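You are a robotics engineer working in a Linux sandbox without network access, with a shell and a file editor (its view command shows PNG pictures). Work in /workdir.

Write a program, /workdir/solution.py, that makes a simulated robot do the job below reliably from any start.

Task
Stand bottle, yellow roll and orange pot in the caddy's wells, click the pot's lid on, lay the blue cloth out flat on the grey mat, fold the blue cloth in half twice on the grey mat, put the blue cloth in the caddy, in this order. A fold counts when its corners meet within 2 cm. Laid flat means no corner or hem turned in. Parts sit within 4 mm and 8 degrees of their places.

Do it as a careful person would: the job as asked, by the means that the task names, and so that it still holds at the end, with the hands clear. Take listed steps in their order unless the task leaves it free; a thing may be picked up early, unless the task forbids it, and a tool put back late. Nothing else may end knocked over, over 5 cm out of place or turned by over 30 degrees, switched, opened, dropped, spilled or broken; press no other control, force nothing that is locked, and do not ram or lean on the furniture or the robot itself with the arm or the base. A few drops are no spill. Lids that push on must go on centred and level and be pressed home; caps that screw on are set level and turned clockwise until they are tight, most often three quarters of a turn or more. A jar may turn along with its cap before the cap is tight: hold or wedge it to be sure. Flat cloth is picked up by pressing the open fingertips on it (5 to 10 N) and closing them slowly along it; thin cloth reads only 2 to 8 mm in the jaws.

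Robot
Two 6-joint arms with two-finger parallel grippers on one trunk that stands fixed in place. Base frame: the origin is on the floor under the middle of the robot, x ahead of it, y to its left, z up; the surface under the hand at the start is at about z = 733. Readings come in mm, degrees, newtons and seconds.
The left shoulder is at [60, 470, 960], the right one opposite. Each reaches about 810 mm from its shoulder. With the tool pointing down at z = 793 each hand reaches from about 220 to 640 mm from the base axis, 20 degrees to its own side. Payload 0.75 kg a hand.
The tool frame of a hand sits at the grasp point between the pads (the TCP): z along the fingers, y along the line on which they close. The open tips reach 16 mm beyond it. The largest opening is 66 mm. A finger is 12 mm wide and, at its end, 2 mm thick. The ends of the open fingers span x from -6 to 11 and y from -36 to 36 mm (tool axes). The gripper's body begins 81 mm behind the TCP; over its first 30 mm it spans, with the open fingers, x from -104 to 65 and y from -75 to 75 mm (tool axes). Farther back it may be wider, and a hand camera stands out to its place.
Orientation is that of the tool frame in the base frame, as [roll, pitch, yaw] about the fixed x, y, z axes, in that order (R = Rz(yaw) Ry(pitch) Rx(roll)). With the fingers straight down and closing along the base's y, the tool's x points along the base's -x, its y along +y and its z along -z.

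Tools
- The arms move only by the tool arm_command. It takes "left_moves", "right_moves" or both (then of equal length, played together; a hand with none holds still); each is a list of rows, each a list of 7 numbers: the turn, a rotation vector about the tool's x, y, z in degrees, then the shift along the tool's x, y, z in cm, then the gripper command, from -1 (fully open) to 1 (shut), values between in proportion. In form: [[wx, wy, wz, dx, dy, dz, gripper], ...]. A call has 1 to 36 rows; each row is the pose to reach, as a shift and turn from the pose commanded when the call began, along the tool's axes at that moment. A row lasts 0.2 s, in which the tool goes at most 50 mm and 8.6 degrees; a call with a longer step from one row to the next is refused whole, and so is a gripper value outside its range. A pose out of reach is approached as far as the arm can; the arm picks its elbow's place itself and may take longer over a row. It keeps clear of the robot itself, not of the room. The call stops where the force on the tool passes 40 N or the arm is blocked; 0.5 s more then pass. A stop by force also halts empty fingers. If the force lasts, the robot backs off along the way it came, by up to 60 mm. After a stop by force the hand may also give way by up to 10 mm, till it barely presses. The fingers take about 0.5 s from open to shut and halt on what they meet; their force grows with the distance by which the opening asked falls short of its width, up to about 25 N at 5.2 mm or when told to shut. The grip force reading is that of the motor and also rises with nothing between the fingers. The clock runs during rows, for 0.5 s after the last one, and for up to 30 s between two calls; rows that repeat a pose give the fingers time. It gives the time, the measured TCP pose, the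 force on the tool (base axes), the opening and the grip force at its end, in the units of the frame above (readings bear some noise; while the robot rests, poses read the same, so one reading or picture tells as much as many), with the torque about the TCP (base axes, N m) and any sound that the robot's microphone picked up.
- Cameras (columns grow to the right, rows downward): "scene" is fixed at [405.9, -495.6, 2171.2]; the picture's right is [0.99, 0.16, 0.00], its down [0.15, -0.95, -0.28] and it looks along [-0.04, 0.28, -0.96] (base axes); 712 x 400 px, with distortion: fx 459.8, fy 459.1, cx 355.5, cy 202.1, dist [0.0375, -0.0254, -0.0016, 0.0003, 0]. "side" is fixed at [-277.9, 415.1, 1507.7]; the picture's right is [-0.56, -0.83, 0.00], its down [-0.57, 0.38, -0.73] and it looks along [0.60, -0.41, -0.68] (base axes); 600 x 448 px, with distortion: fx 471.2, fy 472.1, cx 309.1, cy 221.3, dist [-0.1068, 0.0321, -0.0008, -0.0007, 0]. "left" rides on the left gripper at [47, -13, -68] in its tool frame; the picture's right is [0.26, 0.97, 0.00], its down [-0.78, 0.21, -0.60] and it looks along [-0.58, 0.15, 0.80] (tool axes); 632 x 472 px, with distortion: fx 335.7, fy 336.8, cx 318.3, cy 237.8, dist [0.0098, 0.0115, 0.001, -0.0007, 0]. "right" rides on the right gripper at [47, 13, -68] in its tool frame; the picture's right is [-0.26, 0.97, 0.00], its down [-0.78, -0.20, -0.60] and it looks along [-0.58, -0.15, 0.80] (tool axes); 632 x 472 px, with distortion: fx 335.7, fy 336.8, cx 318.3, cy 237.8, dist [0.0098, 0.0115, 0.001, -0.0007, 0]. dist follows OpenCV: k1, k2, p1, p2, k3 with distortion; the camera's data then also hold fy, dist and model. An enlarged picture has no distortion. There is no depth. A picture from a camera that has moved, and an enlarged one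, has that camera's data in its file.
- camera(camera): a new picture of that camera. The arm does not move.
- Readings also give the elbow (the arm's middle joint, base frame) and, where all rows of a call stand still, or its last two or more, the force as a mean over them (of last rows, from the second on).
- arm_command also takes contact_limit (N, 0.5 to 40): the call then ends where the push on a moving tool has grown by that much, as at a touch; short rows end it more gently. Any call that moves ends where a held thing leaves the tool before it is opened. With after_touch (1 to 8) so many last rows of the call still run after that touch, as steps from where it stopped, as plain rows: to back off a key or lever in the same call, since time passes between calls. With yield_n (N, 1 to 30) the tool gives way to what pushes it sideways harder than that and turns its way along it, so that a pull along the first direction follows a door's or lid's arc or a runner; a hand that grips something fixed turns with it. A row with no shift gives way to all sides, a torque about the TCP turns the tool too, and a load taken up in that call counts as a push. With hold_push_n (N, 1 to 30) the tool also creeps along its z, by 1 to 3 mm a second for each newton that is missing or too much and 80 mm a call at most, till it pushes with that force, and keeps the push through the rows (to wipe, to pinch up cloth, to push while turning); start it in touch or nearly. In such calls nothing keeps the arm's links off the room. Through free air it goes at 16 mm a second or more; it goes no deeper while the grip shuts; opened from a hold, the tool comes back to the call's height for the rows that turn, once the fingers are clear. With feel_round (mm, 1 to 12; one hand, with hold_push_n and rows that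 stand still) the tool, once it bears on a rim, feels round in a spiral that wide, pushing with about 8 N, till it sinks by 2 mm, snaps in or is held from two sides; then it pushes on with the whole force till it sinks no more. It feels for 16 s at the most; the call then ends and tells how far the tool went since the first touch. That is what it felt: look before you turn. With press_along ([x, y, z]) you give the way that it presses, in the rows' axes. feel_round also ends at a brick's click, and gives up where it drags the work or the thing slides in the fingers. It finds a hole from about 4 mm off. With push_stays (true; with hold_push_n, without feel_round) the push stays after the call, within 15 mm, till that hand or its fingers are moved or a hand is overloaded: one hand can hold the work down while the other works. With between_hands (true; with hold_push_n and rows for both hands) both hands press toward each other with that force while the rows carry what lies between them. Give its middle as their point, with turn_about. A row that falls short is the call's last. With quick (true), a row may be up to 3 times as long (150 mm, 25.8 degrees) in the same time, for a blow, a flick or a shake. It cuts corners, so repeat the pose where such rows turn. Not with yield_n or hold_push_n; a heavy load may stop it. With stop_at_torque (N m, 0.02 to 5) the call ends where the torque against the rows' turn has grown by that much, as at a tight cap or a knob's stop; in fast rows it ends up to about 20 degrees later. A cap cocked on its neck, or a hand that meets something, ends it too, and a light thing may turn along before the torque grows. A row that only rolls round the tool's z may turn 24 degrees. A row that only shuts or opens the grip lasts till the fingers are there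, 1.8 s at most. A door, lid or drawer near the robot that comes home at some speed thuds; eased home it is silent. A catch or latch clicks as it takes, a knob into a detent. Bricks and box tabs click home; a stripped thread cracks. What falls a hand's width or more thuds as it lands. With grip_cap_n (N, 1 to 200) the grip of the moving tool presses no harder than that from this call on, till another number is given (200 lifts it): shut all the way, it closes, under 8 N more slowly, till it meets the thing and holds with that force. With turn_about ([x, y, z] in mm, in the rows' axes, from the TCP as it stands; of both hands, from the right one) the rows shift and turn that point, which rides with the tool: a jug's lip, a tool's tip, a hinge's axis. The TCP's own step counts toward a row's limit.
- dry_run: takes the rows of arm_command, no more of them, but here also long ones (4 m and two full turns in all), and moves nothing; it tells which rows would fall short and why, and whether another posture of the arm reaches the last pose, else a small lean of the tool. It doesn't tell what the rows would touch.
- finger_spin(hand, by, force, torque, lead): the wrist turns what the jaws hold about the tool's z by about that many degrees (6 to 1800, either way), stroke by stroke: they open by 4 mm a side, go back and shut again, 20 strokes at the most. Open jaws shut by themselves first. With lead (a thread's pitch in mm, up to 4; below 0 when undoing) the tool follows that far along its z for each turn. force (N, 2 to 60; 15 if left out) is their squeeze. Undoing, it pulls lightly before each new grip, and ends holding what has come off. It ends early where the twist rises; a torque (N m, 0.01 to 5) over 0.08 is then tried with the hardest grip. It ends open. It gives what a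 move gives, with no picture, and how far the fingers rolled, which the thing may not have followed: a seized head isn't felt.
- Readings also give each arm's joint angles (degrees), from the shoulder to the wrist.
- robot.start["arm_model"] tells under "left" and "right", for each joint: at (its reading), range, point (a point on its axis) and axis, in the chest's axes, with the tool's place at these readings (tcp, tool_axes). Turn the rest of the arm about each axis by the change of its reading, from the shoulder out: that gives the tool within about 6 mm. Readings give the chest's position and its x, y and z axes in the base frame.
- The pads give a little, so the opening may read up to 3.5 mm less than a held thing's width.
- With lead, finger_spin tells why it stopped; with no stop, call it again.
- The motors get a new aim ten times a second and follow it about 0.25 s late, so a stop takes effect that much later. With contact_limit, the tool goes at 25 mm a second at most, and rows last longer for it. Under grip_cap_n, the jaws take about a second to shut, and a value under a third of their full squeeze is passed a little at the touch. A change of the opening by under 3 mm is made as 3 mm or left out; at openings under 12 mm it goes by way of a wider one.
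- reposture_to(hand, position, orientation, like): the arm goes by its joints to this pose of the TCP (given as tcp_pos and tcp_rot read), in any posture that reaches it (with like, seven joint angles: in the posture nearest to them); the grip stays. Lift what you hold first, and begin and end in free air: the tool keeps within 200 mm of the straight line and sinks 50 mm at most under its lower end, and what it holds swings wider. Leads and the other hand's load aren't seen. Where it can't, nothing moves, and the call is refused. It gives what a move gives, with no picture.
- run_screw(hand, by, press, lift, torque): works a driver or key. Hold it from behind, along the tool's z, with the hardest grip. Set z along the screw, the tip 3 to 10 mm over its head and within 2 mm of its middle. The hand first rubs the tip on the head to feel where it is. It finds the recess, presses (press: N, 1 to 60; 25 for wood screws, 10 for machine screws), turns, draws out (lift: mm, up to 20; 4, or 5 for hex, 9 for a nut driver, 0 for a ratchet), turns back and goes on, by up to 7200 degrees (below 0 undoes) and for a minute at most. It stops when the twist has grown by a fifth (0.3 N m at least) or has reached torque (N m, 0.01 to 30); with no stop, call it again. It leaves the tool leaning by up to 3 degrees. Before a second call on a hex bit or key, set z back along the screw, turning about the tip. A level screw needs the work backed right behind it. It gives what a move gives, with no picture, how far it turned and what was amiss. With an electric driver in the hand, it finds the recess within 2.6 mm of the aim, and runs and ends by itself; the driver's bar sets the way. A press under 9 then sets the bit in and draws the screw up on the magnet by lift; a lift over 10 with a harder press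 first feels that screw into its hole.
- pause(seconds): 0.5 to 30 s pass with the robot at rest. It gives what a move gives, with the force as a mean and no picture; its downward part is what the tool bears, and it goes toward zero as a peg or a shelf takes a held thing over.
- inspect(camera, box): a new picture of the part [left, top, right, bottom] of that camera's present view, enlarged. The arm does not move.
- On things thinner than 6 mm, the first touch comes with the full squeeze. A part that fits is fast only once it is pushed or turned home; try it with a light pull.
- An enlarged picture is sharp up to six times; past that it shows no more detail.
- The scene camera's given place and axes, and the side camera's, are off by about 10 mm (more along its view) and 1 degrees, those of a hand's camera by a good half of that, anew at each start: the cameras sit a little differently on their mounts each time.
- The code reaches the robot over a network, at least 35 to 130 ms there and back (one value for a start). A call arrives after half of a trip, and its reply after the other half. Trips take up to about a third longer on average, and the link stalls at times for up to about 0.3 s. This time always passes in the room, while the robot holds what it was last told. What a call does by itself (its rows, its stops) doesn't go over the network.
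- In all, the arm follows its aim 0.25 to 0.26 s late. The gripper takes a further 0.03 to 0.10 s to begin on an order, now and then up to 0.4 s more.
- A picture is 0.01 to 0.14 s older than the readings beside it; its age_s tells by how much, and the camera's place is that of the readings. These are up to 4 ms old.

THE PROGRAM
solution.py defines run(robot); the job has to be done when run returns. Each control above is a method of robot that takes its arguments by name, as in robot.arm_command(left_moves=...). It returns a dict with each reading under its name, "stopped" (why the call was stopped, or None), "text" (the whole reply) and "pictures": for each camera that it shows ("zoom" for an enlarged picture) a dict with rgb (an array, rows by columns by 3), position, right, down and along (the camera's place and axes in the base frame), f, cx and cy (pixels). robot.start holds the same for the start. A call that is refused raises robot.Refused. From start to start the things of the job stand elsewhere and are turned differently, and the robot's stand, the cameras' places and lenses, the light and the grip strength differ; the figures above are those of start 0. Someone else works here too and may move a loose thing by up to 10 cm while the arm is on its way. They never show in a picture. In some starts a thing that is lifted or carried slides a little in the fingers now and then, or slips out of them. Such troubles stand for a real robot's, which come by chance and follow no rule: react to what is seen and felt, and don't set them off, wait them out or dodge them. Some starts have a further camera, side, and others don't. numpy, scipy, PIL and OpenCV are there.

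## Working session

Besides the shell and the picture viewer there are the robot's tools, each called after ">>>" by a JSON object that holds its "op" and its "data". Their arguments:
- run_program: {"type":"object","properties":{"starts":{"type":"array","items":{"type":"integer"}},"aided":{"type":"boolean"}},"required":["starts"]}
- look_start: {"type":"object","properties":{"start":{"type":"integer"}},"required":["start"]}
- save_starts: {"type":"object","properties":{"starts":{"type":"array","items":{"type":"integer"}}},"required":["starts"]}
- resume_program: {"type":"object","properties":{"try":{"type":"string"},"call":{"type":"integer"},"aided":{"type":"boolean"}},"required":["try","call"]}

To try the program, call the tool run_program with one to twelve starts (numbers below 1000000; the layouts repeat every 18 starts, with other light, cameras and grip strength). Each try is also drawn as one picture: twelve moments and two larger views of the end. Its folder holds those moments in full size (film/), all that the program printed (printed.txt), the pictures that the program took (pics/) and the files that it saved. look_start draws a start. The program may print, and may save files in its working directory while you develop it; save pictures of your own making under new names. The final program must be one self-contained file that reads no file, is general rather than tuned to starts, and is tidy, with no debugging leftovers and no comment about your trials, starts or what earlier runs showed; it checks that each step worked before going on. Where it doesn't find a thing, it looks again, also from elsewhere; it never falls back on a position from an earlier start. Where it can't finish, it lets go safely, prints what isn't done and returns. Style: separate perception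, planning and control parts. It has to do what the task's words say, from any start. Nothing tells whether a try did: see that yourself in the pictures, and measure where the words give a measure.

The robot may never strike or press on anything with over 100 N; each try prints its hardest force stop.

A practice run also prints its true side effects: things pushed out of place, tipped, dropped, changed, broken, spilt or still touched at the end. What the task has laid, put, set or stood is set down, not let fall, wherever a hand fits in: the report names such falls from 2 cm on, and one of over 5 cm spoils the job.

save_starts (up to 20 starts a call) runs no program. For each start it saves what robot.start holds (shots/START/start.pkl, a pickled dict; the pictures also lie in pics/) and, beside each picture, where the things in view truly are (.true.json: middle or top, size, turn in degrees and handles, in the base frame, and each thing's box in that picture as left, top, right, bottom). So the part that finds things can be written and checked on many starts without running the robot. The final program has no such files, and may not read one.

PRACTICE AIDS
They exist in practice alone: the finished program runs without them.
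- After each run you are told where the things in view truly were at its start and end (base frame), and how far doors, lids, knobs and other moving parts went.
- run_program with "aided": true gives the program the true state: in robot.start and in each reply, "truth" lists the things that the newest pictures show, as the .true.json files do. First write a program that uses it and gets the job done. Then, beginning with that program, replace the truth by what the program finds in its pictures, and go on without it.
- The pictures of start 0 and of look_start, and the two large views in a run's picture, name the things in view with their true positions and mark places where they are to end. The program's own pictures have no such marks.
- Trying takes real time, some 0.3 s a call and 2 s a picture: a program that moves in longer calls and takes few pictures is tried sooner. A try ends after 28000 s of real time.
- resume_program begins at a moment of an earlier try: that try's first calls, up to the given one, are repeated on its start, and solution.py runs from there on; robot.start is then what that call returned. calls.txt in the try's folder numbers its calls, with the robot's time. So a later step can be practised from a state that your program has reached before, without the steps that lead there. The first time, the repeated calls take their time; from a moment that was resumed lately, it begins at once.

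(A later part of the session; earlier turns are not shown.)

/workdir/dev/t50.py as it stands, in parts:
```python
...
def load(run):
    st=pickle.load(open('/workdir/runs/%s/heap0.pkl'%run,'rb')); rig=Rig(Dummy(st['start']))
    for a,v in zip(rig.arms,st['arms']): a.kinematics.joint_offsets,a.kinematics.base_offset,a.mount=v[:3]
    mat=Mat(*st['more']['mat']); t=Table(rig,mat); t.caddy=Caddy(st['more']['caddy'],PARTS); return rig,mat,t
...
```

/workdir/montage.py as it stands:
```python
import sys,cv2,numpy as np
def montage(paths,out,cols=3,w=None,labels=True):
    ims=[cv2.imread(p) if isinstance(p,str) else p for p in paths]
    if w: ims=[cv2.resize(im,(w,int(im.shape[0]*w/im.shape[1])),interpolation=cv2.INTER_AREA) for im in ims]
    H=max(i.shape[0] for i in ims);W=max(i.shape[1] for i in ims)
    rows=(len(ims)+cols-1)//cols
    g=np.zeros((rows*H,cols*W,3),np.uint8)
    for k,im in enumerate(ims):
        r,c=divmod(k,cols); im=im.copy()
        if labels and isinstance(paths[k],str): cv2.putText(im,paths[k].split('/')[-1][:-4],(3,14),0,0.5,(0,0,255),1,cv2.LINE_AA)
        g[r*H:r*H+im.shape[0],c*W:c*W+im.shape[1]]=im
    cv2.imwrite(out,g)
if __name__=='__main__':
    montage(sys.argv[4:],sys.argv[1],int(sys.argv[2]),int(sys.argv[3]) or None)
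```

```bash
cd /workdir; cat src/00_head.py src/50_control.py src/60_setup.py src/30_cloth_sight.py
```

```text
"""Pack the cleaning caddy.

The bottle, the roll and the pot are stood in their wells, the lid is clicked on,
and the cloth is spread on the mat, folded twice and laid in the caddy's tray.
Lengths are in mm, angles in degrees, forces in N.
"""
import itertools
import math

import cv2
import numpy as np
from scipy import ndimage
from scipy.optimize import least_squares
from scipy.spatial.transform import Rotation

TABLE_Z = 730.0
MAT_Z = 733.0
MAT_SIDE = 370.0
TIP_REACH = 16.0
TIPS = np.array([1.1, 0.0, TIP_REACH])
PADS = np.array([1.1, 0.0, 8.0])
FULL_OPENING = 66.0
# Cuts through a finger, in tool axes: z, least and greatest x, least and greatest distance from the jaw's face.
FINGER_SECTIONS = ((TIP_REACH, -4, 6.2, 0, 2), (1, -9.3, 9.1, 0.5, 9.5), (-14, -14.5, 12, 1, 17),
                   (-30, -20.5, 15, 2, 23), (-45, -26, 18, 3, 28))


class Failure(Exception):
    """A step that could not be done."""


# =============================================================================
# Control: arms and cameras
# =============================================================================

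class Arm:
    """What is known of one arm: its model, its last readings and what it was last told."""

    def __init__(self, name, start):
        self.name, self.side = name, 1 if name == "left" else -1
        chest = frame(start["chest position"], np.array(start["chest axes"], float).T)
        self.kinematics = Kinematics(start["arm_model"][name], chest)
        self.read(start)
        self.start_afresh(self.read_pose)
        self.aim_opening = min(self.opening, FULL_OPENING)
        self.mount = inverse(self.read_pose) @ given_pose(start["pictures"][name])

    def read(self, reply):
        axes = Rotation.from_euler("xyz", reply[self.name + "_tcp_rot"], degrees=True).as_matrix()
        self.read_pose = frame(reply[self.name + "_tcp_pos"], axes)
        self.joints = np.array(reply[self.name + "_joint angles"], float)[Kinematics.JOINTS]
        self.opening = float(reply[self.name + "_gripper_width"])
        self.force = np.array(reply.get(self.name + "_mean force", reply[self.name + "_wrist_force"]), float)

    @property
    def pose(self):
        return self.kinematics.true_pose(self.read_pose, self.joints)

    @property
    def position(self):
        return self.pose[:3, 3]

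    @property
    def tips(self):
        return apply(self.pose, TIPS)

    def start_afresh(self, command):
        """The motors have been given a new aim by something else than rows."""
        self.command, self.aim = command, self.pose
        self.drive, self.bias = np.zeros(6), np.zeros(6)

    def next_command(self, pose):
        """The command that takes the tool on to the pose, each joint led by what friction holds it back."""
        solve = self.kinematics.solve
        self.drive = np.clip(self.drive + wrap(solve(pose) - solve(self.aim)) / 0.12, -1, 1)
        self.aim = pose
        lever = norm(self.kinematics.shoulder_to_wrist(pose)[:2])
        friction = np.array([0.24, 0.08 + 0.001 * lever, 0.3, 0.12, 0.04, 0.26])
        return self.kinematics.motor_pose(pose, self.drive * friction + self.bias)

    def learn_sag(self):
        """In free air, what the tool lacks of its aim is added to the commands to come."""
        error = wrap(self.kinematics.solve(self.aim) - self.kinematics.solve(self.pose))
        self.bias, self.aim = np.clip(self.bias + error, -2.5, 2.5), self.pose

    def forget_creep(self):
        """In free air again, after the tool has crept on by itself to keep up a push."""
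        self.aim, self.bias = self.pose, np.zeros(6)
        self.command = self.next_command(self.aim)

    def between(self, start, end, share):
        """A pose on the straight way, turning the way that keeps the wrist within its range."""
        (yaw0, lean0), (yaw1, lean1) = yaw_and_lean(start), yaw_and_lean(end)
        yaw0, yaw1 = (self.unwound(yaw, pose) for yaw, pose in ((yaw0, start), (yaw1, end)))
        return hand_pose(start[:3, 3] + share * (end[:3, 3] - start[:3, 3]),
                         yaw0 + share * (yaw1 - yaw0), lean0 + share * (lean1 - lean0))

    def unwound(self, yaw, pose):
        azimuth = self.kinematics.azimuth(pose[:3, 3] - self.kinematics.hand * pose[:3, 2])
        return azimuth + wrap(yaw - azimuth)


class Rig:
    """The robot's controls, in true poses of the base frame."""

    ROWS = 36

    def __init__(self, robot):
        self.robot = robot
        self.left, self.right = Arm("left", robot.start), Arm("right", robot.start)
        self.arms = (self.left, self.right)
        self.fixed_views = {name: View(picture) for name, picture in robot.start["pictures"].items()
                            if name in ("scene", "side")}
        self.heard = ""

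    def other(self, arm):
        return self.right if arm is self.left else self.left

    def _take(self, reply):
        self.reply = reply
        self.heard += " ".join(line for line in reply["text"].lower().splitlines() if line.startswith("heard"))
        for arm in self.arms:
            arm.read(reply)
        return reply

    def play(self, tracks, pressing=False, **options):
        """Play rows of (pose, opening) for each arm; False if the robot cut them short."""
        rows = self._within_row_limits({arm: [(arm.next_command(pose), opening) for pose, opening in track]
                                        for arm, track in tracks.items()})
        for first in range(0, len(next(iter(rows.values()))), self.ROWS):
            parts = {arm: commands[first:first + self.ROWS] for arm, commands in rows.items()}
            moves = {arm.name + "_moves": [self._row(arm.command, *row) for row in part] for arm, part in parts.items()}
            reply = self._take(self.robot.arm_command(**moves, **options))
            for arm, part in parts.items():
                arm.command, arm.aim_opening = part[-1]
            if reply["stopped"] or "out of reach" in reply["text"]:
                for arm in tracks:
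                    arm.start_afresh(arm.read_pose)
                return False
        if not pressing and "hold_push_n" not in options:
            for arm in tracks:
                arm.learn_sag()
        return True

    @staticmethod
    def _within_row_limits(rows):
        short = {arm: [] for arm in rows}
        for k in range(len(next(iter(rows.values())))):
            steps = {arm: (rows[arm][k - 1][0] if k else arm.command, *rows[arm][k]) for arm in rows}
            count = max(1, math.ceil(max(max(np.divide(pose_gap(a, b), (48.0, 8.3))) for a, b, _ in steps.values())))
            for arm, (a, b, opening) in steps.items():
                short[arm] += [(blend(a, b, (n + 1) / count), opening) for n in range(count)]
        return short

    def reposture(self, arm, pose):
        """Go to the pose by the joints, ending elbow up with the wrist unflipped."""
        command = arm.kinematics.motor_pose(pose)
        like = np.insert(arm.kinematics.solve(pose), 2, 0.0)
        angles = Rotation.from_matrix(command[:3, :3]).as_euler("xyz", degrees=True)
        self._take(self.robot.reposture_to(hand=arm.name, position=command[:3, 3].tolist(),
                                           orientation=angles.tolist(), like=like.tolist()))
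        arm.start_afresh(command)

    @staticmethod
    def _row(origin, command, opening):
        step = inverse(origin) @ command
        grip = float(np.clip(1 - 2 * opening / FULL_OPENING, -1, 1))
        return [*map(float, rotation_vector(step[:3, :3])), *map(float, step[:3, 3] / 10), grip]

    def move(self, ways, speed=200.0, opening=None, rest=0, **options):
        """Move arms together along straight lines through equally many poses each."""
        ways = {arm: [arm.aim] + (way if isinstance(way, list) else [way]) for arm, way in ways.items()}
        tracks = {arm: [] for arm in ways}
        for leg in range(len(next(iter(ways.values()))) - 1):
            rows = 0
            for arm, way in ways.items():
                start, end = way[leg], way[leg + 1]
                quarters = [arm.between(start, end, share) for share in np.linspace(0, 1, 5)]
                distance, angle = 4 * np.max([pose_gap(a, b) for a, b in zip(quarters, quarters[1:])], 0)
                rows = max(rows, math.ceil(distance / (0.2 * speed) - 1e-6), math.ceil(angle / 7.0 - 1e-3))
            for arm, way in ways.items():
                width = arm.aim_opening if opening is None else opening
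                tracks[arm] += [(arm.between(way[leg], way[leg + 1], (k + 1) / rows), width) for k in range(rows)]
        for arm, way in ways.items():
            tracks[arm] += [(way[-1], arm.aim_opening if opening is None else opening)] * (rest + (not tracks[arm]))
        return self.play(tracks, **options)

    def settle(self, goals, tolerance=1.0, tries=4):
        """Work off what friction and sag leave between the tools and their goals."""
        for _ in range(tries):
            ways = {arm: goal for arm, goal in goals.items()
                    if max(np.divide(pose_gap(arm.pose, goal), (1.0, 0.6))) > tolerance}
            if not ways or not self.move(ways, speed=60, rest=2):
                break

    def go(self, arm, way, tolerance=None, **options):
        done = self.move({arm: way}, **options)
        if done and tolerance:
            self.settle({arm: way[-1] if isinstance(way, list) else way}, tolerance)
        return done

    def travel(self, goals, height=905.0, **options):
        """Take the tools to their goals over the top of all that stands on the table."""
        ways = {}
        for arm, goal in goals.items():
            ends = [within_reach(arm, shifted(pose, UP * max(0.0, height - pose[2, 3]))) for pose in (arm.aim, goal)]
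            ways[arm] = ends + [goal]
        return self.move(ways, **options)

    def touch_down(self, poses, push):
        """Set the fingertips on the work where the poses have them, and press."""
        hover = {arm: shifted(pose, 16 * UP) for arm, pose in poses.items()}
        self.move(hover, rest=1)
        self.settle(hover, 1.5)
        self.move({arm: shifted(pose, 5 * UP) for arm, pose in poses.items()}, speed=40, pressing=True)
        self.play({arm: [(arm.aim, arm.aim_opening)] * 8 for arm in poses}, hold_push_n=push)

    def lift_off(self, poses):
        """End a push by going to the poses."""
        self.move(poses, speed=60, rest=1, pressing=True)
        for arm in poses:
            arm.forget_creep()

    def set_opening(self, arms, opening, rows=1, **options):
        """Bring the jaws to the opening, over so many rows."""
        return self.play({arm: [(arm.aim, width) for width in np.linspace(arm.aim_opening, opening, rows + 1)[1:]]
                          for arm in arms}, **options)

    def pause(self, seconds):
        self._take(self.robot.pause(seconds=seconds))

    def hand_view(self, arm):
        view = View(self.robot.camera(camera=arm.name)["pictures"][arm.name], arm.pose @ arm.mount)
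        hide_fingers(view, arm.pose, arm.opening)
        return view

    def glimpse(self, arm):
        picture = self.robot.camera(camera=arm.name)["pictures"][arm.name]
        return Glimpse(View(picture), arm.read_pose, arm.joints, arm.opening)

    def overview(self, camera="scene"):
        return View(self.robot.camera(camera=camera)["pictures"][camera], self.fixed_views[camera].pose)

    def close_up(self, points, camera="scene"):
        """An enlarged picture from a fixed camera of the part that holds the points."""
        whole = self.fixed_views[camera]
        pixels = whole.project(points)
        low = np.clip(pixels.min(0) - 3, 0, whole.size - 20)
        high = np.clip(pixels.max(0) + 3, low + 20, whole.size)
        reply = self.robot.inspect(camera=camera, box=[int(v) for v in (*low, *high)])
        return View(reply["pictures"]["zoom"], whole.pose)


# =============================================================================
# Control: getting ready
# =============================================================================

def park_pose(arm):
    """Folded back over the robot's own stand, out of the fixed cameras' way."""
    return hand_pose([150.0, arm.side * 215.0, 1010.0], -arm.side * 75.0)


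def park(rig, arms=None):
    goals = {arm: park_pose(arm) for arm in arms or rig.arms if pose_gap(arm.aim, park_pose(arm))[0] > 30}
    if goals:
        rig.travel(goals)


def gauge_poses(arm, mat):
    """Poses, as varied as the work's, from which the hand's camera sees the mat's edges."""
    poses = []
    for x, y, z, yaw, lean, towards in ((-150, 150, 985, 0, 0, 0), (-70, 200, 930, -75, 5, 0),
                                        (-30, 120, 880, -115, 25, -20), (-10, 40, 950, 0, 30, 10),
                                        (-90, 10, 900, 75, 15, -20), (-140, 60, 850, 35, 0, 0)):
        position = at_height(mat.point(x, arm.side * y), z)
        azimuth = arm.kinematics.azimuth(position)
        pose = hand_pose(position, azimuth + arm.side * yaw, lean * heading(azimuth + arm.side * towards))
        while arm.kinematics.slack(pose) < 25:
            pose = shifted(pose, at_height(-10 * heading(azimuth), 0))
        poses.append(pose)
    return poses


def calibrate(rig):
    """Find the mat, and gauge both arms and the fixed cameras on it."""
    park(rig)
    mat = find_mat(rig.overview())
    if mat is None:
        raise Failure("the grey mat was not found")
    gauges = []
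    for arm in rig.arms:
        glimpses = []
        for pose in gauge_poses(arm, mat):
            rig.go(arm, pose, speed=200, opening=FULL_OPENING, rest=2)
            glimpses.append(rig.glimpse(arm))
        park(rig, [arm])
        gauges.append(ArmGauge(arm.kinematics, arm.mount, glimpses))
    mounts, mat, shares = fit_arms(gauges, mat)
    if min(shares) < 0.5:
        raise Failure("the arms could not be gauged on the mat")
    for arm, mount in zip(rig.arms, mounts):
        arm.mount, arm.aim = mount, arm.pose
    for camera, whole in list(rig.fixed_views.items()):
        view = rig.close_up(np.concatenate([mat.corners + d for d in at_height(rectangle(35, 35), 0)]), camera)
        rough = find_mat(view)
        fit = rough and fit_fixed_camera(view, rough, 40.0)
        if fit:
            whole.pose = mat.pose @ inverse(fit[1].pose) @ fit[0]
        elif camera == "scene":
            raise Failure("the scene camera could not be gauged on the mat")
        else:
            del rig.fixed_views[camera]
    return mat


# =============================================================================
# Perception: the cloth's outline
# =============================================================================

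CLOTH_SIDE = 293.0
CLOTH_Z = 735.0


class Corner:
    """A point of an outline, with the ways that the outline goes on from it."""

    def __init__(self, index, point, ahead, behind):
        self.index, self.point = index, point
        self.angle = (bearing(behind) - bearing(ahead)) % 360
        self.inward = heading(bearing(ahead) + self.angle / 2)


class Cloth:
    """The cloth as it shows from above: its outline runs anticlockwise, a point every mm."""

    def __init__(self, outline):
        closed = np.concatenate([outline, outline[:1]])
        gone = np.concatenate([[0], np.cumsum(np.linalg.norm(np.diff(closed, axis=0), axis=1))])
        self.outline = np.stack([np.interp(np.arange(0, gone[-1]), gone, closed[:, k]) for k in (0, 1)], 1)
        moments = cv2.moments(self.outline.astype(np.float32))
        self.centre = np.array([moments["m10"], moments["m01"]]) / moments["m00"]
        self.spread = moments["m00"] / CLOTH_SIDE ** 2

    def depth(self, xy):
        """How far the point lies inside the outline."""
        return cv2.pointPolygonTest(self.outline.astype(np.float32), (float(xy[0]), float(xy[1])), True)

    def entry(self, xy, way, margin):
        """The point on the line through xy that lies by the margin behind where the line enters the cloth."""
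        steps = np.arange(-25.0, 40.0)
        inside = [self.depth(xy + step * way) > 0 for step in steps]
        return xy + (steps[np.argmax(inside)] + margin) * way if any(inside) else xy

    def corner_at(self, index, span=30):
        near = self.outline[(index + np.arange(-span, span + 1)) % len(self.outline)]
        ahead, behind = (unit(part.mean(0) - near[span]) for part in (near[-span // 2:], near[:span // 2]))
        return Corner(index, near[span], ahead, behind)

    def corners(self, widest=135.0, span=22):
        """The outline's points, sharpest first."""
        ahead, behind = (np.roll(self.outline, shift, 0) - self.outline for shift in (-span, span))
        angles = np.degrees(np.arctan2(*behind.T[::-1]) - np.arctan2(*ahead.T[::-1])) % 360
        angles = ndimage.gaussian_filter1d(angles, 1.5, mode="wrap")
        sharpest = (angles == ndimage.minimum_filter1d(angles, span + 1, mode="wrap")) & (angles < widest)
        return sorted((self.corner_at(index) for index in np.flatnonzero(sharpest)), key=lambda corner: corner.angle)

    def between(self, first, last):
        """The outline from one corner on to another."""
        return np.roll(self.outline, -first.index, 0)[:(last.index - first.index) % len(self.outline) + 1]

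    def straight(self, corner, sense):
        """The outline from a corner on, anticlockwise for a sense of 1, as far as it runs straight."""
        points = self.outline[(corner.index + sense * np.arange(int(CLOTH_SIDE))) % len(self.outline)]
        for count in range(30, len(points), 3):
            if np.abs((points[8:count] - points[8]) @ left_of(unit(points[count] - points[8]))).max() > 4.5:
                break
        return points[:count - 6]

    def farthest_from(self, point):
        return self.corner_at(np.linalg.norm(self.outline - point, axis=1).argmax())

    def line_near(self, start, end, within):
        """A point and the direction of the straight line that best fits the outline beside a stretch."""
        along, offsets = unit(end - start), self.outline - start
        beside = (np.abs(offsets @ along - norm(end - start) / 2) < norm(end - start) / 2)
        beside &= np.abs(offsets @ left_of(along)) < within
        if beside.sum() < 10:
            return start, along
        line = cv2.fitLine(self.outline[beside].astype(np.float32), cv2.DIST_HUBER, 1.5, 0.01, 0.01).ravel()
        return line[2:].astype(float), line[:2] * np.sign(line[:2] @ along)


def crossing(first, second):
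    (a, along_a), (b, along_b) = first, second
    slant = along_a @ left_of(along_b)
    return a + along_a * ((b - a) @ left_of(along_b)) / slant if abs(slant) > 0.1 else (a + b) / 2


class Quad:
    """Four straight sides fitted to an outline; the corners run anticlockwise from the near right one."""

    def __init__(self, cloth):
        self.cloth = cloth
        box = cv2.boxPoints(cv2.minAreaRect(cloth.outline.astype(np.float32))).astype(float)
        corners = np.array(sorted(box, key=lambda corner: (bearing(corner - box.mean(0)) + 180) % 360))
        self.corners = np.roll(corners, -corners.sum(1).argmin(), 0)
        for within in (45, 25, 15):
            lines = [cloth.line_near(a + 0.12 * (b - a), b + 0.12 * (a - b), within)
                     for a, b in map(self.side, range(4))]
            self.corners = np.array([crossing(lines[k - 1], lines[k]) for k in range(4)])
        self.corners = np.array([self._sharpened(k) for k in range(4)])
        self.lengths = np.array([norm(b - a) for a, b in map(self.side, range(4))])
        ways = [bearing(b - a) for a, b in map(self.side, range(4))]
        self.skew = max(abs(wrap(ways[k] - ways[k - 1] - 90)) for k in range(4))
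        self.blunt = np.array([-cloth.depth(corner) for corner in self.corners])
        self.waviness = max(abs(cloth.depth(point)) for k in range(4) for point in np.linspace(*self.side(k), 21)[2:-2])

    def side(self, k):
        """Side 0 is the right one, 1 the far one, 2 the left one and 3 the near one."""
        return self.corners[k % 4], self.corners[(k + 1) % 4]

    def _sharpened(self, k):
        """The corner where the ends of its two sides would meet, unless a part of it is missing."""
        corner = self.corners[k]
        ways = [unit(self.corners[(k + step) % 4] - corner) for step in (1, -1)]
        nearer = crossing(*[self.cloth.line_near(corner + 22 * way, corner + 75 * way, 15) for way in ways])
        return nearer if norm(nearer - corner) < 9 else corner


def cloth_field(view):
    """An image that is over 1 on the blue cloth, in light and shade alike."""
    image = balanced(view)
    return (image[..., 2] - image[..., 0]) / (image[..., 2] + 0.04) * (colour_field(view, "blue") > 0.3) / 0.36


def find_corner(view, near, ahead, outward, z=CLOTH_Z):
    """How far a corner's hem lies ahead of the point and its side outward of it; nan for what doesn't show."""
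    steps = np.arange(-45.0, 45.0, 0.5)
    pixels = view.project(at_height(near + steps[:, None, None] * ahead + steps[:, None] * outward, z))
    shown = view.shows(pixels)
    blue = ndimage.binary_opening(shown & (sample(cloth_field(view), pixels) > 1), iterations=2)

    def border(blue, shown, start, end):
        last = len(steps) - 1 - blue[::-1].argmax(0)
        bare = shown[np.minimum(last + 4, len(steps) - 1), np.arange(len(steps))] & (last < len(steps) - 4)
        good = blue.any(0) & bare & (steps > start) & (steps < end)
        return float(np.median(steps[last[good]])) if good.sum() > 6 else np.nan

    side = border(blue.T, shown.T, -12, 12)
    hem = border(blue, shown, np.nan_to_num(side) - 40, np.nan_to_num(side) - 6)
    return np.array([hem, border(blue.T, shown.T, hem - 13, hem - 3)])


def cloth_share(view, points):
    """The share of the points that the picture shows on blue cloth."""
    pixels = view.project(points)
    shown = view.shows(pixels)
    return float((sample(cloth_field(view), pixels)[shown] > 1).mean()) if shown.any() else 0.0


def find_cloth(view, low, high, z=CLOTH_Z):
    """The largest blue patch of the part of the plan, or None."""
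    plan, grid = plan_image(view, cloth_field(view), low, high, 1.0, z)
    patches, count = ndimage.label(ndimage.binary_opening(plan > 1, iterations=2))
    sizes = np.bincount(patches.ravel(), minlength=2)[1:]
    if sizes.max() < 0.08 * CLOTH_SIDE ** 2:
        return None
    patch = ndimage.binary_dilation(patches == sizes.argmax() + 1, iterations=3, mask=plan > 1)
    fine = cv2.resize(cv2.GaussianBlur(patch.astype(np.float32), (0, 0), 1.0), None, fx=3, fy=3)
    contours = cv2.findContours((fine > 0.45).astype(np.uint8), cv2.RETR_EXTERNAL, cv2.CHAIN_APPROX_NONE)[0]
    outline = grid[0, 0] + (max(contours, key=len)[:, 0, ::-1] - 1) / 3
    outline = ndimage.gaussian_filter1d(outline, 2.0, axis=0, mode="wrap")
    return Cloth(outline if cv2.contourArea(outline.astype(np.float32), True) > 0 else outline[::-1])
```

```bash
cd /workdir; cat dev/cw.py; echo ------; cat dev/hooks.py; echo -----; cat dev/full.py; echo -----; cat dev/e63.py; echo ----; cat dev/e64.py; cat seq.sh
```

```text
def true_corners(rig, mat):
    c = rig.robot.thing('blue cloth') if rig.robot.truth else None
    if not c: return None, None
    m = SHOT.setdefault('mat', None) or rig.robot.thing('grey mat') or next((t for t in rig.robot.start['truth'] if t['name'] == 'grey mat'), None)
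    SHOT['mat'] = m
    if not m: return np.array(c['own_corners']), c['lies_open']
    return apply(mat.pose @ inverse(plan_pose(m['top'], 0)), c['own_corners']), c['lies_open']
SHOT = {}
def watch_cloth(rig, mat):
    g = globals(); g['print'] = lambda *a: log(rig.robot.n, *a); n = itertools.count(); old = find_cloth
    def fc(view, low, high, *a, **k):
        r = old(view, low, high, *a, **k)
        if high[1] - low[1] > 700 and r: SHOT['wide'] = view; return r
        name = '%03d' % rig.robot.n; save_view(view, 'v_' + name); SHOT['name'] = name
        lo, hi = np.array([215, mat.centre[1]-230]), np.array([mat.centre[0]+225, mat.centre[1]+470]); P = plan_grid(lo, hi, 1.0); im = 0
        for v in (SHOT.get('wide', view), view):
            px = v.project(at_height(P, 735)).astype(np.float32); part = cv2.remap(v.rgb, px[...,0], px[...,1], cv2.INTER_CUBIC)
            im = np.where(v.inside(px)[..., None], part, im)
        im = np.ascontiguousarray(im[::-1, ::-1, ::-1]).clip(0,255).astype(np.uint8); U = lambda q: (int(hi[1]-q[1]), int(hi[0]-q[0])); SHOT['U'] = U
        C, op = true_corners(rig, mat)
        if C is not None:
            for k_, q in enumerate(C):
                u = U(view.on_plane(view.project(q), 735)); cv2.circle(im, u, 2, (0,0,255), -1); cv2.putText(im, 'ABCD'[k_], (u[0]+4,u[1]-4), 0, .6, (0,0,255), 2)
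        if mat.centre[1] > -900 and r is not None and r.outline[:,1].max() < mat.centre[1]+225:
            im = im[:, 245:]; U0 = U; SHOT['U'] = lambda q: (U0(q)[0]-245, U0(q)[1]); im = np.ascontiguousarray(im)
        SHOT['im'] = im; cv2.imwrite('a_' + name + '.png', im)
        t = ''
        if r:
            q = Quad(r); t = 'spread %.2f diam %.0f' % (r.spread, np.linalg.norm(r.outline[::3,None]-r.outline[::3],axis=2).max())
            if r.spread > .75 or SHOT.get('folding'): t += ' len %s skew %.0f blunt %s wav %.1f c %s' % (q.lengths.round(), q.skew, q.blunt, q.waviness, (q.corners.mean(0)-mat.centre).round())
        if C is not None and SHOT.get('folding'): t += ' gaps %s' % np.array([norm(a-b) for a, b in itertools.combinations(C, 2)]).round()
        log('LOOK', name, op, t, *([C.astype(int).tolist()] if SHOT.get('folding') and C is not None else []))
        return r
    g['find_cloth'] = fc
    def mark(pinches):
        if 'im' not in SHOT: return
        for p in pinches:
            j = p.jaws; a, b = (SHOT['U'](j.middle(j.opening) + s*j.way*j.opening/2) for s in (1, -1)); cv2.line(SHOT['im'], a, b, (0,255,255) if p.arm.side > 0 else (0,255,0), 2)
        cv2.imwrite('a_' + SHOT['name'] + '.png', SHOT['im'])
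    def pn(r, h, ps):
        mark(ps); return ['%s%d y%d l%d -> %.1f %s' % (p.arm.name[0], p.jaws.layers, wrap(p.yaw), p.lean, p.arm.opening, (p.arm.tips - at_height(p.jaws.anchor, CLOTH_Z)).round()) for p in ps]
    wrap_log(None, 'cloth_share', lambda r, v, *a: (save_view(v, 'p_%03d' % rig.robot.n), '%.2f' % r)[1:])
    wrap_log(ClothHands, '_pinch', pn)
    wrap_log(SpreadPlanner, 'plan', lambda r, s, *a: (r.kind, len(r.pinches), r.along.round(), 'stalled', s.stalled))
    wrap_log(ClothHands, 'stretch', lambda r, h, bar, *a: ('%.0f' % bar.length,) if a[-1] else None)
    wrap_log(ClothHands, 'carry', lambda r, h, *a: None if r else ('LOST', rig.left.opening, rig.right.opening))
def resume(robot, path):
    rig, more = load_state(robot, path); mat = Mat(*more['mat']); table = Table(rig, mat); table.caddy = Caddy(more['caddy'], PARTS)
    watch_cloth(rig, mat); return rig, mat, table, ClothWork(rig, table)
def keep_state(rig, table, name): save_state(rig, name, mat=(table.mat.centre, table.mat.yaw), caddy=table.caddy.pose)
def side_shot(rig, name, pts, cam='side'):
    if cam in rig.fixed_views: save_view(rig.close_up(pts, cam), 'a_%03d' % rig.robot.n + name)
def near_shot(rig, p, r=100, name='s', cam='side'):
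    side_shot(rig, name, box_points((p[0]-r,p[0]+r),(p[1]-r,p[1]+r),(max(p[2]-r*1.4,733),p[2]+r/4),1000), cam)
def counter(name):
    p = '/workdir/dev/' + name + '.count'; k = int(open(p).read()) if os.path.exists(p) else 0; open(p, 'w').write(str(k+1)); return k

def hshot(rig, arm, tag=''):
    v = rig.hand_view(arm); cv2.imwrite('a_%03d%s.png' % (rig.robot.n, tag), v.rgb[60:330, 110:530, ::-1].astype(np.uint8))
def tc(work, tag):
    work.rig.robot.camera(camera='scene'); C = true_corners(work.rig, work.mat)[0]; log('   ', tag, C.round().astype(int).tolist())
def quiet_look(work):
    f, SHOT['folding'] = SHOT.get('folding'), 0; q = Quad(work.look()); SHOT['folding'] = f; os.remove('a_%s.png' % SHOT['name']); return q
def watch_folds(work, shots=1):
    rig = work.rig; old = Fold.aim_again
    def aim(s, cloth):
        was = s.target.copy(); old(s, cloth); log('     aim', (s.target - was).round().tolist(), '->', s.target.round().tolist())
        if shots < 2: os.remove('a_%s.png' % SHOT['name'])
        if shots > 1: near_shot(rig, (rig.left.tips + rig.right.tips) / 2, 170, 'm')
    Fold.aim_again = aim
    wrap_log(None, 'find_corner', lambda r, v, *a: save_view(v, 'c_%03d' % rig.robot.n))
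    wrap_log(ClothWork, '_follow', lambda r, w, f, bar: (rig.robot.n, r.tolist(), 'lifts', f.lifts, 'tgt', f.target.round().tolist(), 'tips', [a.tips.round().tolist() for a in bar.arms]))
def rebase(rig):
    for a in rig.arms: rig.reposture(a, park_pose(a))
def tray_shot(work,tag='t'):
    rig=work.rig; c=work.table.caddy.point(TRAY_CENTRE); P=box_points((c[0]-130,c[0]+130),(c[1]-130,c[1]+130),(735,770),1000)
    side_shot(rig,tag,P,'scene'); C=true_corners(rig,work.mat)[0]; log('TRAY',np.array([norm(a-b) for a, b in itertools.combinations(C, 2)]).round(),(apply(inverse(work.table.caddy.pose),C)-(0,-35,0)).round().tolist())
def tipshot(rig, arm, tag=''):
    v = rig.fixed_views['scene']; r = rig.robot.inspect(camera=arm.name, box=[218, 95, 418, 245]); im = r['pictures']['zoom']['rgb'][..., ::-1].astype(np.uint8)
    im = cv2.resize((255*(im/255.)**.7).astype(np.uint8), (400, 300), interpolation=cv2.INTER_AREA); cv2.putText(im, tag, (5, 290), 0, .7, (0, 0, 255), 2); cv2.imwrite('t_%03d.png' % rig.robot.n, im)
------

import pickle, time, os, builtins
np.set_printoptions(precision=1, suppress=True, linewidth=170)
_log = None
def log(*a):
    global _log
    if _log is None: _log = open('log.txt', 'w')
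    builtins.print(*a, file=_log, flush=True)
class Spy:
    def __init__(s, robot, start=None):
        s._r = robot; s.start = start or robot.start; s.Refused = robot.Refused; s.truth = robot.start.get('truth'); s.n = 0; s.t0 = time.time(); s.rec = []
    def __getattr__(s, name):
        f = getattr(s._r, name)
        def g(**k):
            r = f(**k); s.n += 1; s.last = r; s.rec.append((name, k, {a: b for a, b in r.items() if a not in ('pictures', 'truth')}))
            if r.get('truth'): s.truth = r['truth']
            pass
            extra = [l for l in r['text'].splitlines() if name not in ('camera', 'inspect', 'dry_run') and not l.startswith(('time', 'left_', 'right_', 'chest', 'left joints', 'right joints', 'stops so far'))]
            if extra: log('   [text]', s.n, extra)
            return r
        return g
    def thing(s, name):
        t = [t for t in s.truth if t['name'] == name]
        return t[0] if t else None
def save_state(rig, name='state', **more):
    robot, rig.robot = rig.robot, None
    st = dict(arms=[(a.kinematics.joint_offsets, a.kinematics.base_offset, a.mount, a.command, a.aim_opening, a.aim, a.drive, a.bias) for a in rig.arms],
              fixed={k: v.pose for k, v in rig.fixed_views.items()}, start=robot.start, n=robot.n, more=more)
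    rig.robot = robot
    pickle.dump(st, open(name + '.pkl', 'wb')); log('saved', name, 'at call', robot.n, 'real', round(time.time() - robot.t0))
def load_state(robot, path):
    st = pickle.load(open(path, 'rb')); now = robot.start
    spy = Spy(robot, st['start']); spy.n = st['n']; rig = Rig(spy)
    for a, v in zip(rig.arms, st['arms']):
        a.kinematics.joint_offsets, a.kinematics.base_offset, a.mount, a.command, a.aim_opening, a.aim, a.drive, a.bias = v
    for k in list(rig.fixed_views):
        if k in st['fixed']: rig.fixed_views[k].pose = st['fixed'][k]
        else: del rig.fixed_views[k]
    rig.pause(0.5)
    return rig, st['more']
def save_view(view, name):
    cv2.imwrite(name + '.png', view.rgb[..., ::-1].astype(np.uint8))
    pickle.dump({k: v for k, v in view.__dict__.items() if k in ('focal', 'centre', 'distortion', 'pose', 'size', 'hidden')}, open(name + '.view', 'wb'))
def corners(rig, mat):
    """true cloth corners in the program's frame"""
    rig.close_up(at_height(np.array([[230,-300],[720,-300],[720,480],[230,480.]]),733))
    c = rig.robot.thing('blue cloth'); m = [t for t in rig.robot.start['truth'] if t['name'] == 'grey mat'][0]
    return apply(mat.pose @ inverse(plan_pose(m['top'], 0)), c['own_corners']), c['lies_open']
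def reach_pose(arm, p, closing, slack=15, prefer=None):
    best = None
    for yaw in (closing - 90, closing + 90):
        for lean in range(0, 46, 3):
            for sg in (1,):
                T = hand_pose(p, yaw, sg * lean * heading(yaw))
                if arm.kinematics.reaches(T, slack):
                    cost = lean + 0.1 * abs(wrap(yaw - (arm.kinematics.azimuth(p) if prefer is None else prefer)))
                    if best is None or cost < best[0]: best = (cost, T)
def air_pose(arm, p, yaw=None, least=0, slack=15):
    az = arm.kinematics.azimuth(p)
    for lean in range(least, 100, 2):
        T = hand_pose(p, az if yaw is None else yaw, lean * heading(az))
        if arm.kinematics.reaches(T, slack): return T
    raise Failure('no air pose %s' % p)
def tip_pose(T):
    return shifted(T, -TIP_REACH * T[:3, 2])
def st(arm): return (arm.name, 'tip', apply(arm.pose, [0, 0, 16]), 'F', arm.force, 'open', arm.opening)
def pinch(rig, spots, opening=40, depth=9, rows=6, tag=None):
    Ts = {}
    for a, (p, closing) in spots.items():
        T = reach_pose(a, at_height(p, 749), closing); Ts[a] = tip_pose(frame(at_height(p, 733), T[:3, :3]))
    rig.move({a: [shifted(a.aim, UP * max(0, 830 - a.aim[2, 3])), shifted(T, UP * 90), shifted(T, UP * 22)] for a, T in Ts.items()}, opening=opening)
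    rig.settle({a: shifted(T, UP * 22) for a, T in Ts.items()}, 1.5)
    rig.move({a: shifted(a.aim, -UP * (22 + depth)) for a, T in Ts.items()}, speed=50)
    for a in Ts:
        log('  pressed', st(a), 'want', spots[a][0], 'lean', norm(yaw_and_lean(Ts[a])[1]))
        if tag: save_view(rig.hand_view(a), tag + '0' + a.name)
    rig.set_opening(list(Ts), 0, rows=rows)
    rig.move({a: shifted(T, UP * 40) for a, T in Ts.items()}, speed=80)
    for a in Ts:
        log('  lifted', st(a))
        if tag: save_view(rig.hand_view(a), tag + '1' + a.name)
    return Ts
def down_pose(arm, p, yaw=None, slack=15):
    az = arm.kinematics.azimuth(p)
    for lean in range(0, 100, 2):
        T = tip_pose(hand_pose(p, az if yaw is None else yaw, lean * heading(az)))
        if arm.kinematics.reaches(T, slack): return T
    raise Failure('no pose %s' % p)
def shot(rig, mat, name, pad=30):
    save_view(rig.close_up(np.concatenate([mat.corners + d for d in at_height(rectangle(pad, pad), 0)])), name)
def trace(rig, save=True):
    """log prints and fits, and save every hand view"""
    g = globals(); g['print'] = lambda *a: log(rig.robot.n, *a)
    old = rig.hand_view
    def hv(arm):
        v = old(arm)
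        if save: save_view(v, 'h%03d' % rig.robot.n)
        return v
    rig.hand_view = hv
def wrap_log(owner, name, fmt):
    g = globals(); old = g[name] if owner is None else getattr(owner, name)
    def f(*a, **k):
        r = old(*a, **k); t = fmt(r, *a)
        if t is not None: log('     .' + name, *t)
        return r
    if owner is None: g[name] = f
    else: setattr(owner, name, f)
-----
exec(open('/workdir/dev/cw.py').read())
_run=run; _cal=calibrate; TURNS=11; ROUNDS=1; ClothWork.pack.__defaults__=(ROUNDS,)
def run(robot):
    robot=Spy(robot); g=globals(); t0=time.time()
    def cal(rig):
        mat=_cal(rig); watch_cloth(rig,mat); SHOT['rig']=rig; return mat
    g['calibrate']=cal
    wrap_log(Stower,'stow',lambda r,s,p:(robot.n,p.name,round(time.time()-t0)))
    sp=ClothWork.spread; k=itertools.count()
    def spread(w):
        n=next(k); SHOT['folding']=0; keep_state(w.rig,w.table,'heap%d'%n); q=sp(w,TURNS); keep_state(w.rig,w.table,'flat%d'%n); SHOT['folding']=1; log('end',uncovered_end(q)); return q
    ClothWork.spread=spread
    st=ClothWork.stow
    def stow(w,q,e):
        keep_state(w.rig,w.table,'folded%d'%robot.n); r=st(w,q,e); log('STOW',r,'overhang %.0f'%overhang(w.look(),w.table.caddy)); return r
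    ClothWork.stow=stow
    old=Fold.aim_again
    def aim(s,cloth):
        was=s.target.copy(); old(s,cloth); log('     aim',(s.target-was).round().tolist()); os.remove('a_%s.png'%SHOT['name'])
    Fold.aim_again=aim
    wrap_log(None,'find_corner',lambda r,v,*a:save_view(v,'c_%03d'%robot.n))
    wrap_log(ClothWork,'_follow',lambda r,w,f,bar:(robot.n,r.tolist(),f.lifts))
    wrap_log(None,'is_folded',lambda r,*a:None if r else ('REJECTED',))
    pc=pack_caddy
    def pack(*a):
        try: pc(*a)
        except Exception:
            import traceback; log(traceback.format_exc()); raise
    g['pack_caddy']=pack
    _run(robot); log('END',robot.n,round(time.time()-t0))
-----
exec(open('/workdir/dev/cw.py').read())
def run(robot):
    rig,mat,table,work=resume(robot,'/workdir/runs/078_start40/flat0.pkl'); rebase(rig); ob=table.obstacles(); H=work.hands
    q=Quad(work.look()); f=Fold(q,2,1,mat); f.plan(rig.arms,ob); ps=f.pinches
    def show(tag,pic=1):
        if pic:
            for p in ps: tipshot(rig,p.arm,'%s %s %.1f'%(p.arm.name[0],tag,p.arm.opening))
        rig.robot.camera(camera='scene'); C=true_corners(rig,mat)[0]
        log(tag,C.round().astype(int).tolist(),'tips',[p.arm.tips.round().astype(int).tolist() for p in ps])
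    show('start',0); log([p.jaws.anchor for p in ps])
    if not H.pinch(ps): return
    show('up')
    bar=Bar(ps,ob); H.carry(f.drawing_stops(bar),speed=90); show('drawn',0)
    around = np.concatenate([f.target + 50 * f.across, f.target - 75 * f.across]); f.aim_again(work._sight(around.min(0) - 35, around.max(0) + 35)); log(f.target)
    H.carry(f.arch_stops(bar),speed=100,pressing=True); show('last')
    c=(rig.left.tips+rig.right.tips)/2-(50,0,0); near_shot(rig,c,95,'s')
    base={p.arm:p.arm.aim for p in ps}
    for k,steps in enumerate((((0.1, 0, 8), (0.25, 0, 16)),((0.5, 0, 30), (0.5, 0, 30)),((0.8, 3, 30), (1, 14, 30)))):
        rig.play({a:[(shifted(base[a],at_height(o*20*heading(f.way),u)),w) for o,u,w in steps] for a in rig.arms},pressing=True); show('r%d'%k)
    rig.play({a:[(shifted(base[a],at_height(20*heading(f.way),45)),40)] for a in rig.arms},pressing=True)
    work.look(); show('end',0); near_shot(rig,c,95,'s')
----
exec(open('/workdir/dev/cw.py').read())
def run(robot):
    rig,mat,table,work=resume(robot,'/workdir/runs/078_start40/flat0.pkl'); rebase(rig); ob=table.obstacles(); H=work.hands; a=rig.right
    q=Quad(work.look()); A,B=q.side(0); al=unit(B-A)
    for k,(h,d) in enumerate(((4.3,20),(5.6,20),(2.9,20),(4.3,16),(7.0,20))):
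        j=hem_jaws(q.cloth,A+(35+50*k)*al,al,2,d)[0][1]; j.roll=lambda w,h=h:min(15.0,math.degrees(math.atan2(h,w+2)))
        p=plan_pinches(a,[(0,j)],90,ob)[0][1]
        rig.travel({a:p.pose(CLOTH_Z+40)},height=790,opening=j.opening); H._pinch([p]); log(h,d,'share %.2f'%cloth_share(rig.hand_view(a),j.swept()))
        tipshot(rig,a,'h%.1f d%d %.1f'%(h,d,a.opening)); H.put_back(p)
    work.look()
# one line per run: spread values and turns
for d in runs/$1_start*; do echo -n "${d#*start}: "; bash sp.sh $d | python3 -c "
import sys,re
o=[]
for l in sys.stdin:
    m=re.match(r'(\d+) \S+/(\d\.\d+)',l.strip())
    if m:
        k=re.search(r'>(\S+)',l); o.append(m.group(2)[1:]+(k.group(1).replace('side','S').replace('slan','sl').replace('tip','t') if k else '')+('!' if 'LOST' in l else ''))
print(' '.join(o))"; echo "    $(grep -h -E 'Stopped|packed' $d/log.txt | cut -c1-70) $(tail -n1 $d/log.txt)"; done
```

```bash
cd /workdir; grep -h END runs/078_start*/log.txt | tr '\n' ' '; ls runs/078_start43 | tr '\n' ' '; grep -n -E 'LOOK|follow|pinch|aim|STOW' runs/078_start43/log.txt | tail -22 | cut -c1-260; python3 - <<'E'
import json,glob
f=glob.glob('/workdir/shots/*/pics/*scene.true.json')[0]
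t=json.load(open(f))
t=t if isinstance(t,list) else t.get('things',t)
for x in t:
    if 'cloth' in str(x.get('name')): print(x)
E
```

```text
END 553 1095 END 492 1042 END 523 1091 END 593 1221 END 586 1140 END 395 583 END 581 1202 END 570 1175 END 492 1009 END 604 1114 END 608 1147 END 634 1312 a_386.png a_401.png a_427.png a_450.png a_474.png a_498.png a_508.png a_537.png a_552.png a_564.png a_567.png c_489.png c_489.view c_490.png c_490.view c_492.png c_492.view c_493.png c_493.view c_521.png c_521.view c_522.png c_522.view c_524.png c_524.view c_525.png c_525.view c_528.png c_528.view c_529.png c_529.view c_531.png c_531.view c_532.png c_532.view calls.txt film film.png flat0.pkl folded537.pkl heap0.pkl log.txt p_517.png p_517.view pics printed.txt solution.py v_386.png v_386.view v_401.png v_401.view v_427.png v_427.view v_450.png v_450.view v_474.png v_474.view v_487.png v_487.view v_498.png v_498.view v_508.png v_508.view v_519.png v_519.view v_537.png v_537.view v_552.png v_552.view v_564.png v_564.view v_567.png v_567.view 26:     ._pinch r1 y98 l4 -> 1.8 [-1. -1. 13.]
27:LOOK 474 0.98 spread 0.99 diam 414 len [289. 295. 295. 288.] skew 2 blunt [3.6 0.3 1.9 1.9] wav 2.1 c [-18.  10.]
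30:     ._pinch l1 y-93 l4 -> 1.0 [-1. -0. 18.] r1 y86 l4 -> 1.7 [ 2.  0. 13.]
31:LOOK 487 0.72 spread 0.41 diam 321 len [108. 290. 134. 295.] skew 5 blunt [ 0.1 -0.5  1.4  0.6] wav 1.2 c [-71.  16.] gaps [293. 378. 247. 247. 379. 281.] [[452, -111, 743], [479, 180, 734], [272, 197, 867], [252, -82, 886]]
32:     aim [[-4.0, 0.0], [-1.0, 5.0]]
33:     ._follow 490 [[0.0, -0.5], [2.0, 1.0]] [0. 0.]
34:     ._follow 493 [[1.5, -0.5], [-3.5, 0.5]] [0. 0.]
35:LOOK 498 0.51 spread 0.50 diam 327 len [142. 293. 146. 296.] skew 1 blunt [ 1.5 -0.5  1.6  1.4] wav 2.8 c [-84.  16.] gaps [293. 297.  12.  18. 282. 286.] [[452, -111, 739], [478, 180, 734], [461, 185, 736], [455, -100, 741]]
36:LOOK 508 0.51 spread 0.51 diam 330 len [297. 147. 298. 144.] skew 1 blunt [-0.3  3.4  1.2  1.6] wav 1.8 c [-10. -27.] gaps [295. 298.   9.  14. 286. 289.] [[312, -65, 739], [606, -86, 734], [610, -73, 735], [321, -66, 741]]
37:     ._pinch l2 y86 l-16 -> 1.9 [-4. -4. 14.] r2 y-93 l-16 -> 2.3 [-2.  4. 11.]
39:LOOK 519 0.36 spread 0.19 diam 186 len [ 99. 146. 118. 147.] skew 9 blunt [0.  2.7 1.1 1. ] wav 1.5 c [-70. -33.] gaps [246. 247.   6.  14. 246. 248.] [[256, -55, 885], [447, -89, 734], [452, -76, 736], [257, -60, 888]]
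40:     aim [[-3.0, -14.0], [-10.0, -14.0]]
41:     ._follow 522 [[0.5, 0.0], [3.0, 0.0]] [0. 0.]
42:     ._follow 525 [[10.0, 0.0], [2.5, 0.0]] [0. 0.]
43:     ._follow 529 [[1.0, 0.0], [0.5, 0.0]] [3.8 3.8]
44:     ._follow 532 [[2.5, 0.0], [0.5, 0.0]] [3.8 3.8]
45:LOOK 537 0.27 spread 0.26 diam 209 len [148. 155. 144. 152.] skew 2 blunt [2.2 3.8 2.9 3.3] wav 2.5 c [-68. -29.] gaps [ 8. 17.  7. 12.  7. 15.] [[448, -92, 740], [453, -92, 734], [461, -83, 735], [454, -95, 740]]
47:     ._pinch r3 y26 l28 -> 5.8 [12.  7. 20.]
48:LOOK 552 0.26 spread 0.25 diam 200 len [154. 156. 137. 143.] skew 9 blunt [3.3 9.6 7.6 5. ] wav 7.4 c [  22. -405.] gaps [18.  7.  4. 21. 22.  6.] [[557, -303, 762], [563, -320, 759], [558, -300, 756], [557, -299, 762]]
49:LOOK 564 0.27 spread 0.27 diam 206 len [146. 155. 159. 146.] skew 7 blunt [ 2.4  0.8 13.6  4.7] wav 10.9 c [  14. -400.] gaps [22.  7.  7. 25. 25.  6.] [[550, -297, 743], [561, -314, 749], [553, -294, 738], [553, -291, 743]]
50:LOOK 567 0.27 spread 0.27 diam 206 len [146. 155. 159. 146.] skew 7 blunt [ 2.6  0.7 13.7  4.2] wav 10.8 c [  14. -400.] gaps [22.  7.  7. 25. 25.  6.] [[550, -297, 743], [561, -314, 749], [553, -294, 738], [553, -291, 743]]
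51:STOW True overhang -1
{'name': 'blue cloth', 'centre': [629.0, 347.0, 747.0], 'corners': [[587.0, 443.0, 752.0], [589.0, 213.0, 734.0], [661.0, 210.0, 734.0], [635.0, 465.0, 742.0]], 'top_z': 790.0, 'own_corners': [[653.0, 430.0, 731.0], [608.0, 376.0, 731.0], [589.0, 213.0, 734.0], [548.0, 328.0, 731.0]], 'lies_open': 0.23, 'box': [311, 16, 378, 90]}
```

```bash
cd /workdir; python3 montage.py pics/m.png 2 700 runs/078_start43/v_537.png runs/078_start43/v_564.png runs/078_start43/c_531.png runs/078_start43/c_532.png; python3 -c "
import cv2
for n in ('v_537','v_564','c_531'): print(cv2.imread('/workdir/runs/078_start43/%s.png'%n).shape)"
```

```text
(398, 712, 3)
(398, 712, 3)
(472, 632, 3)
```

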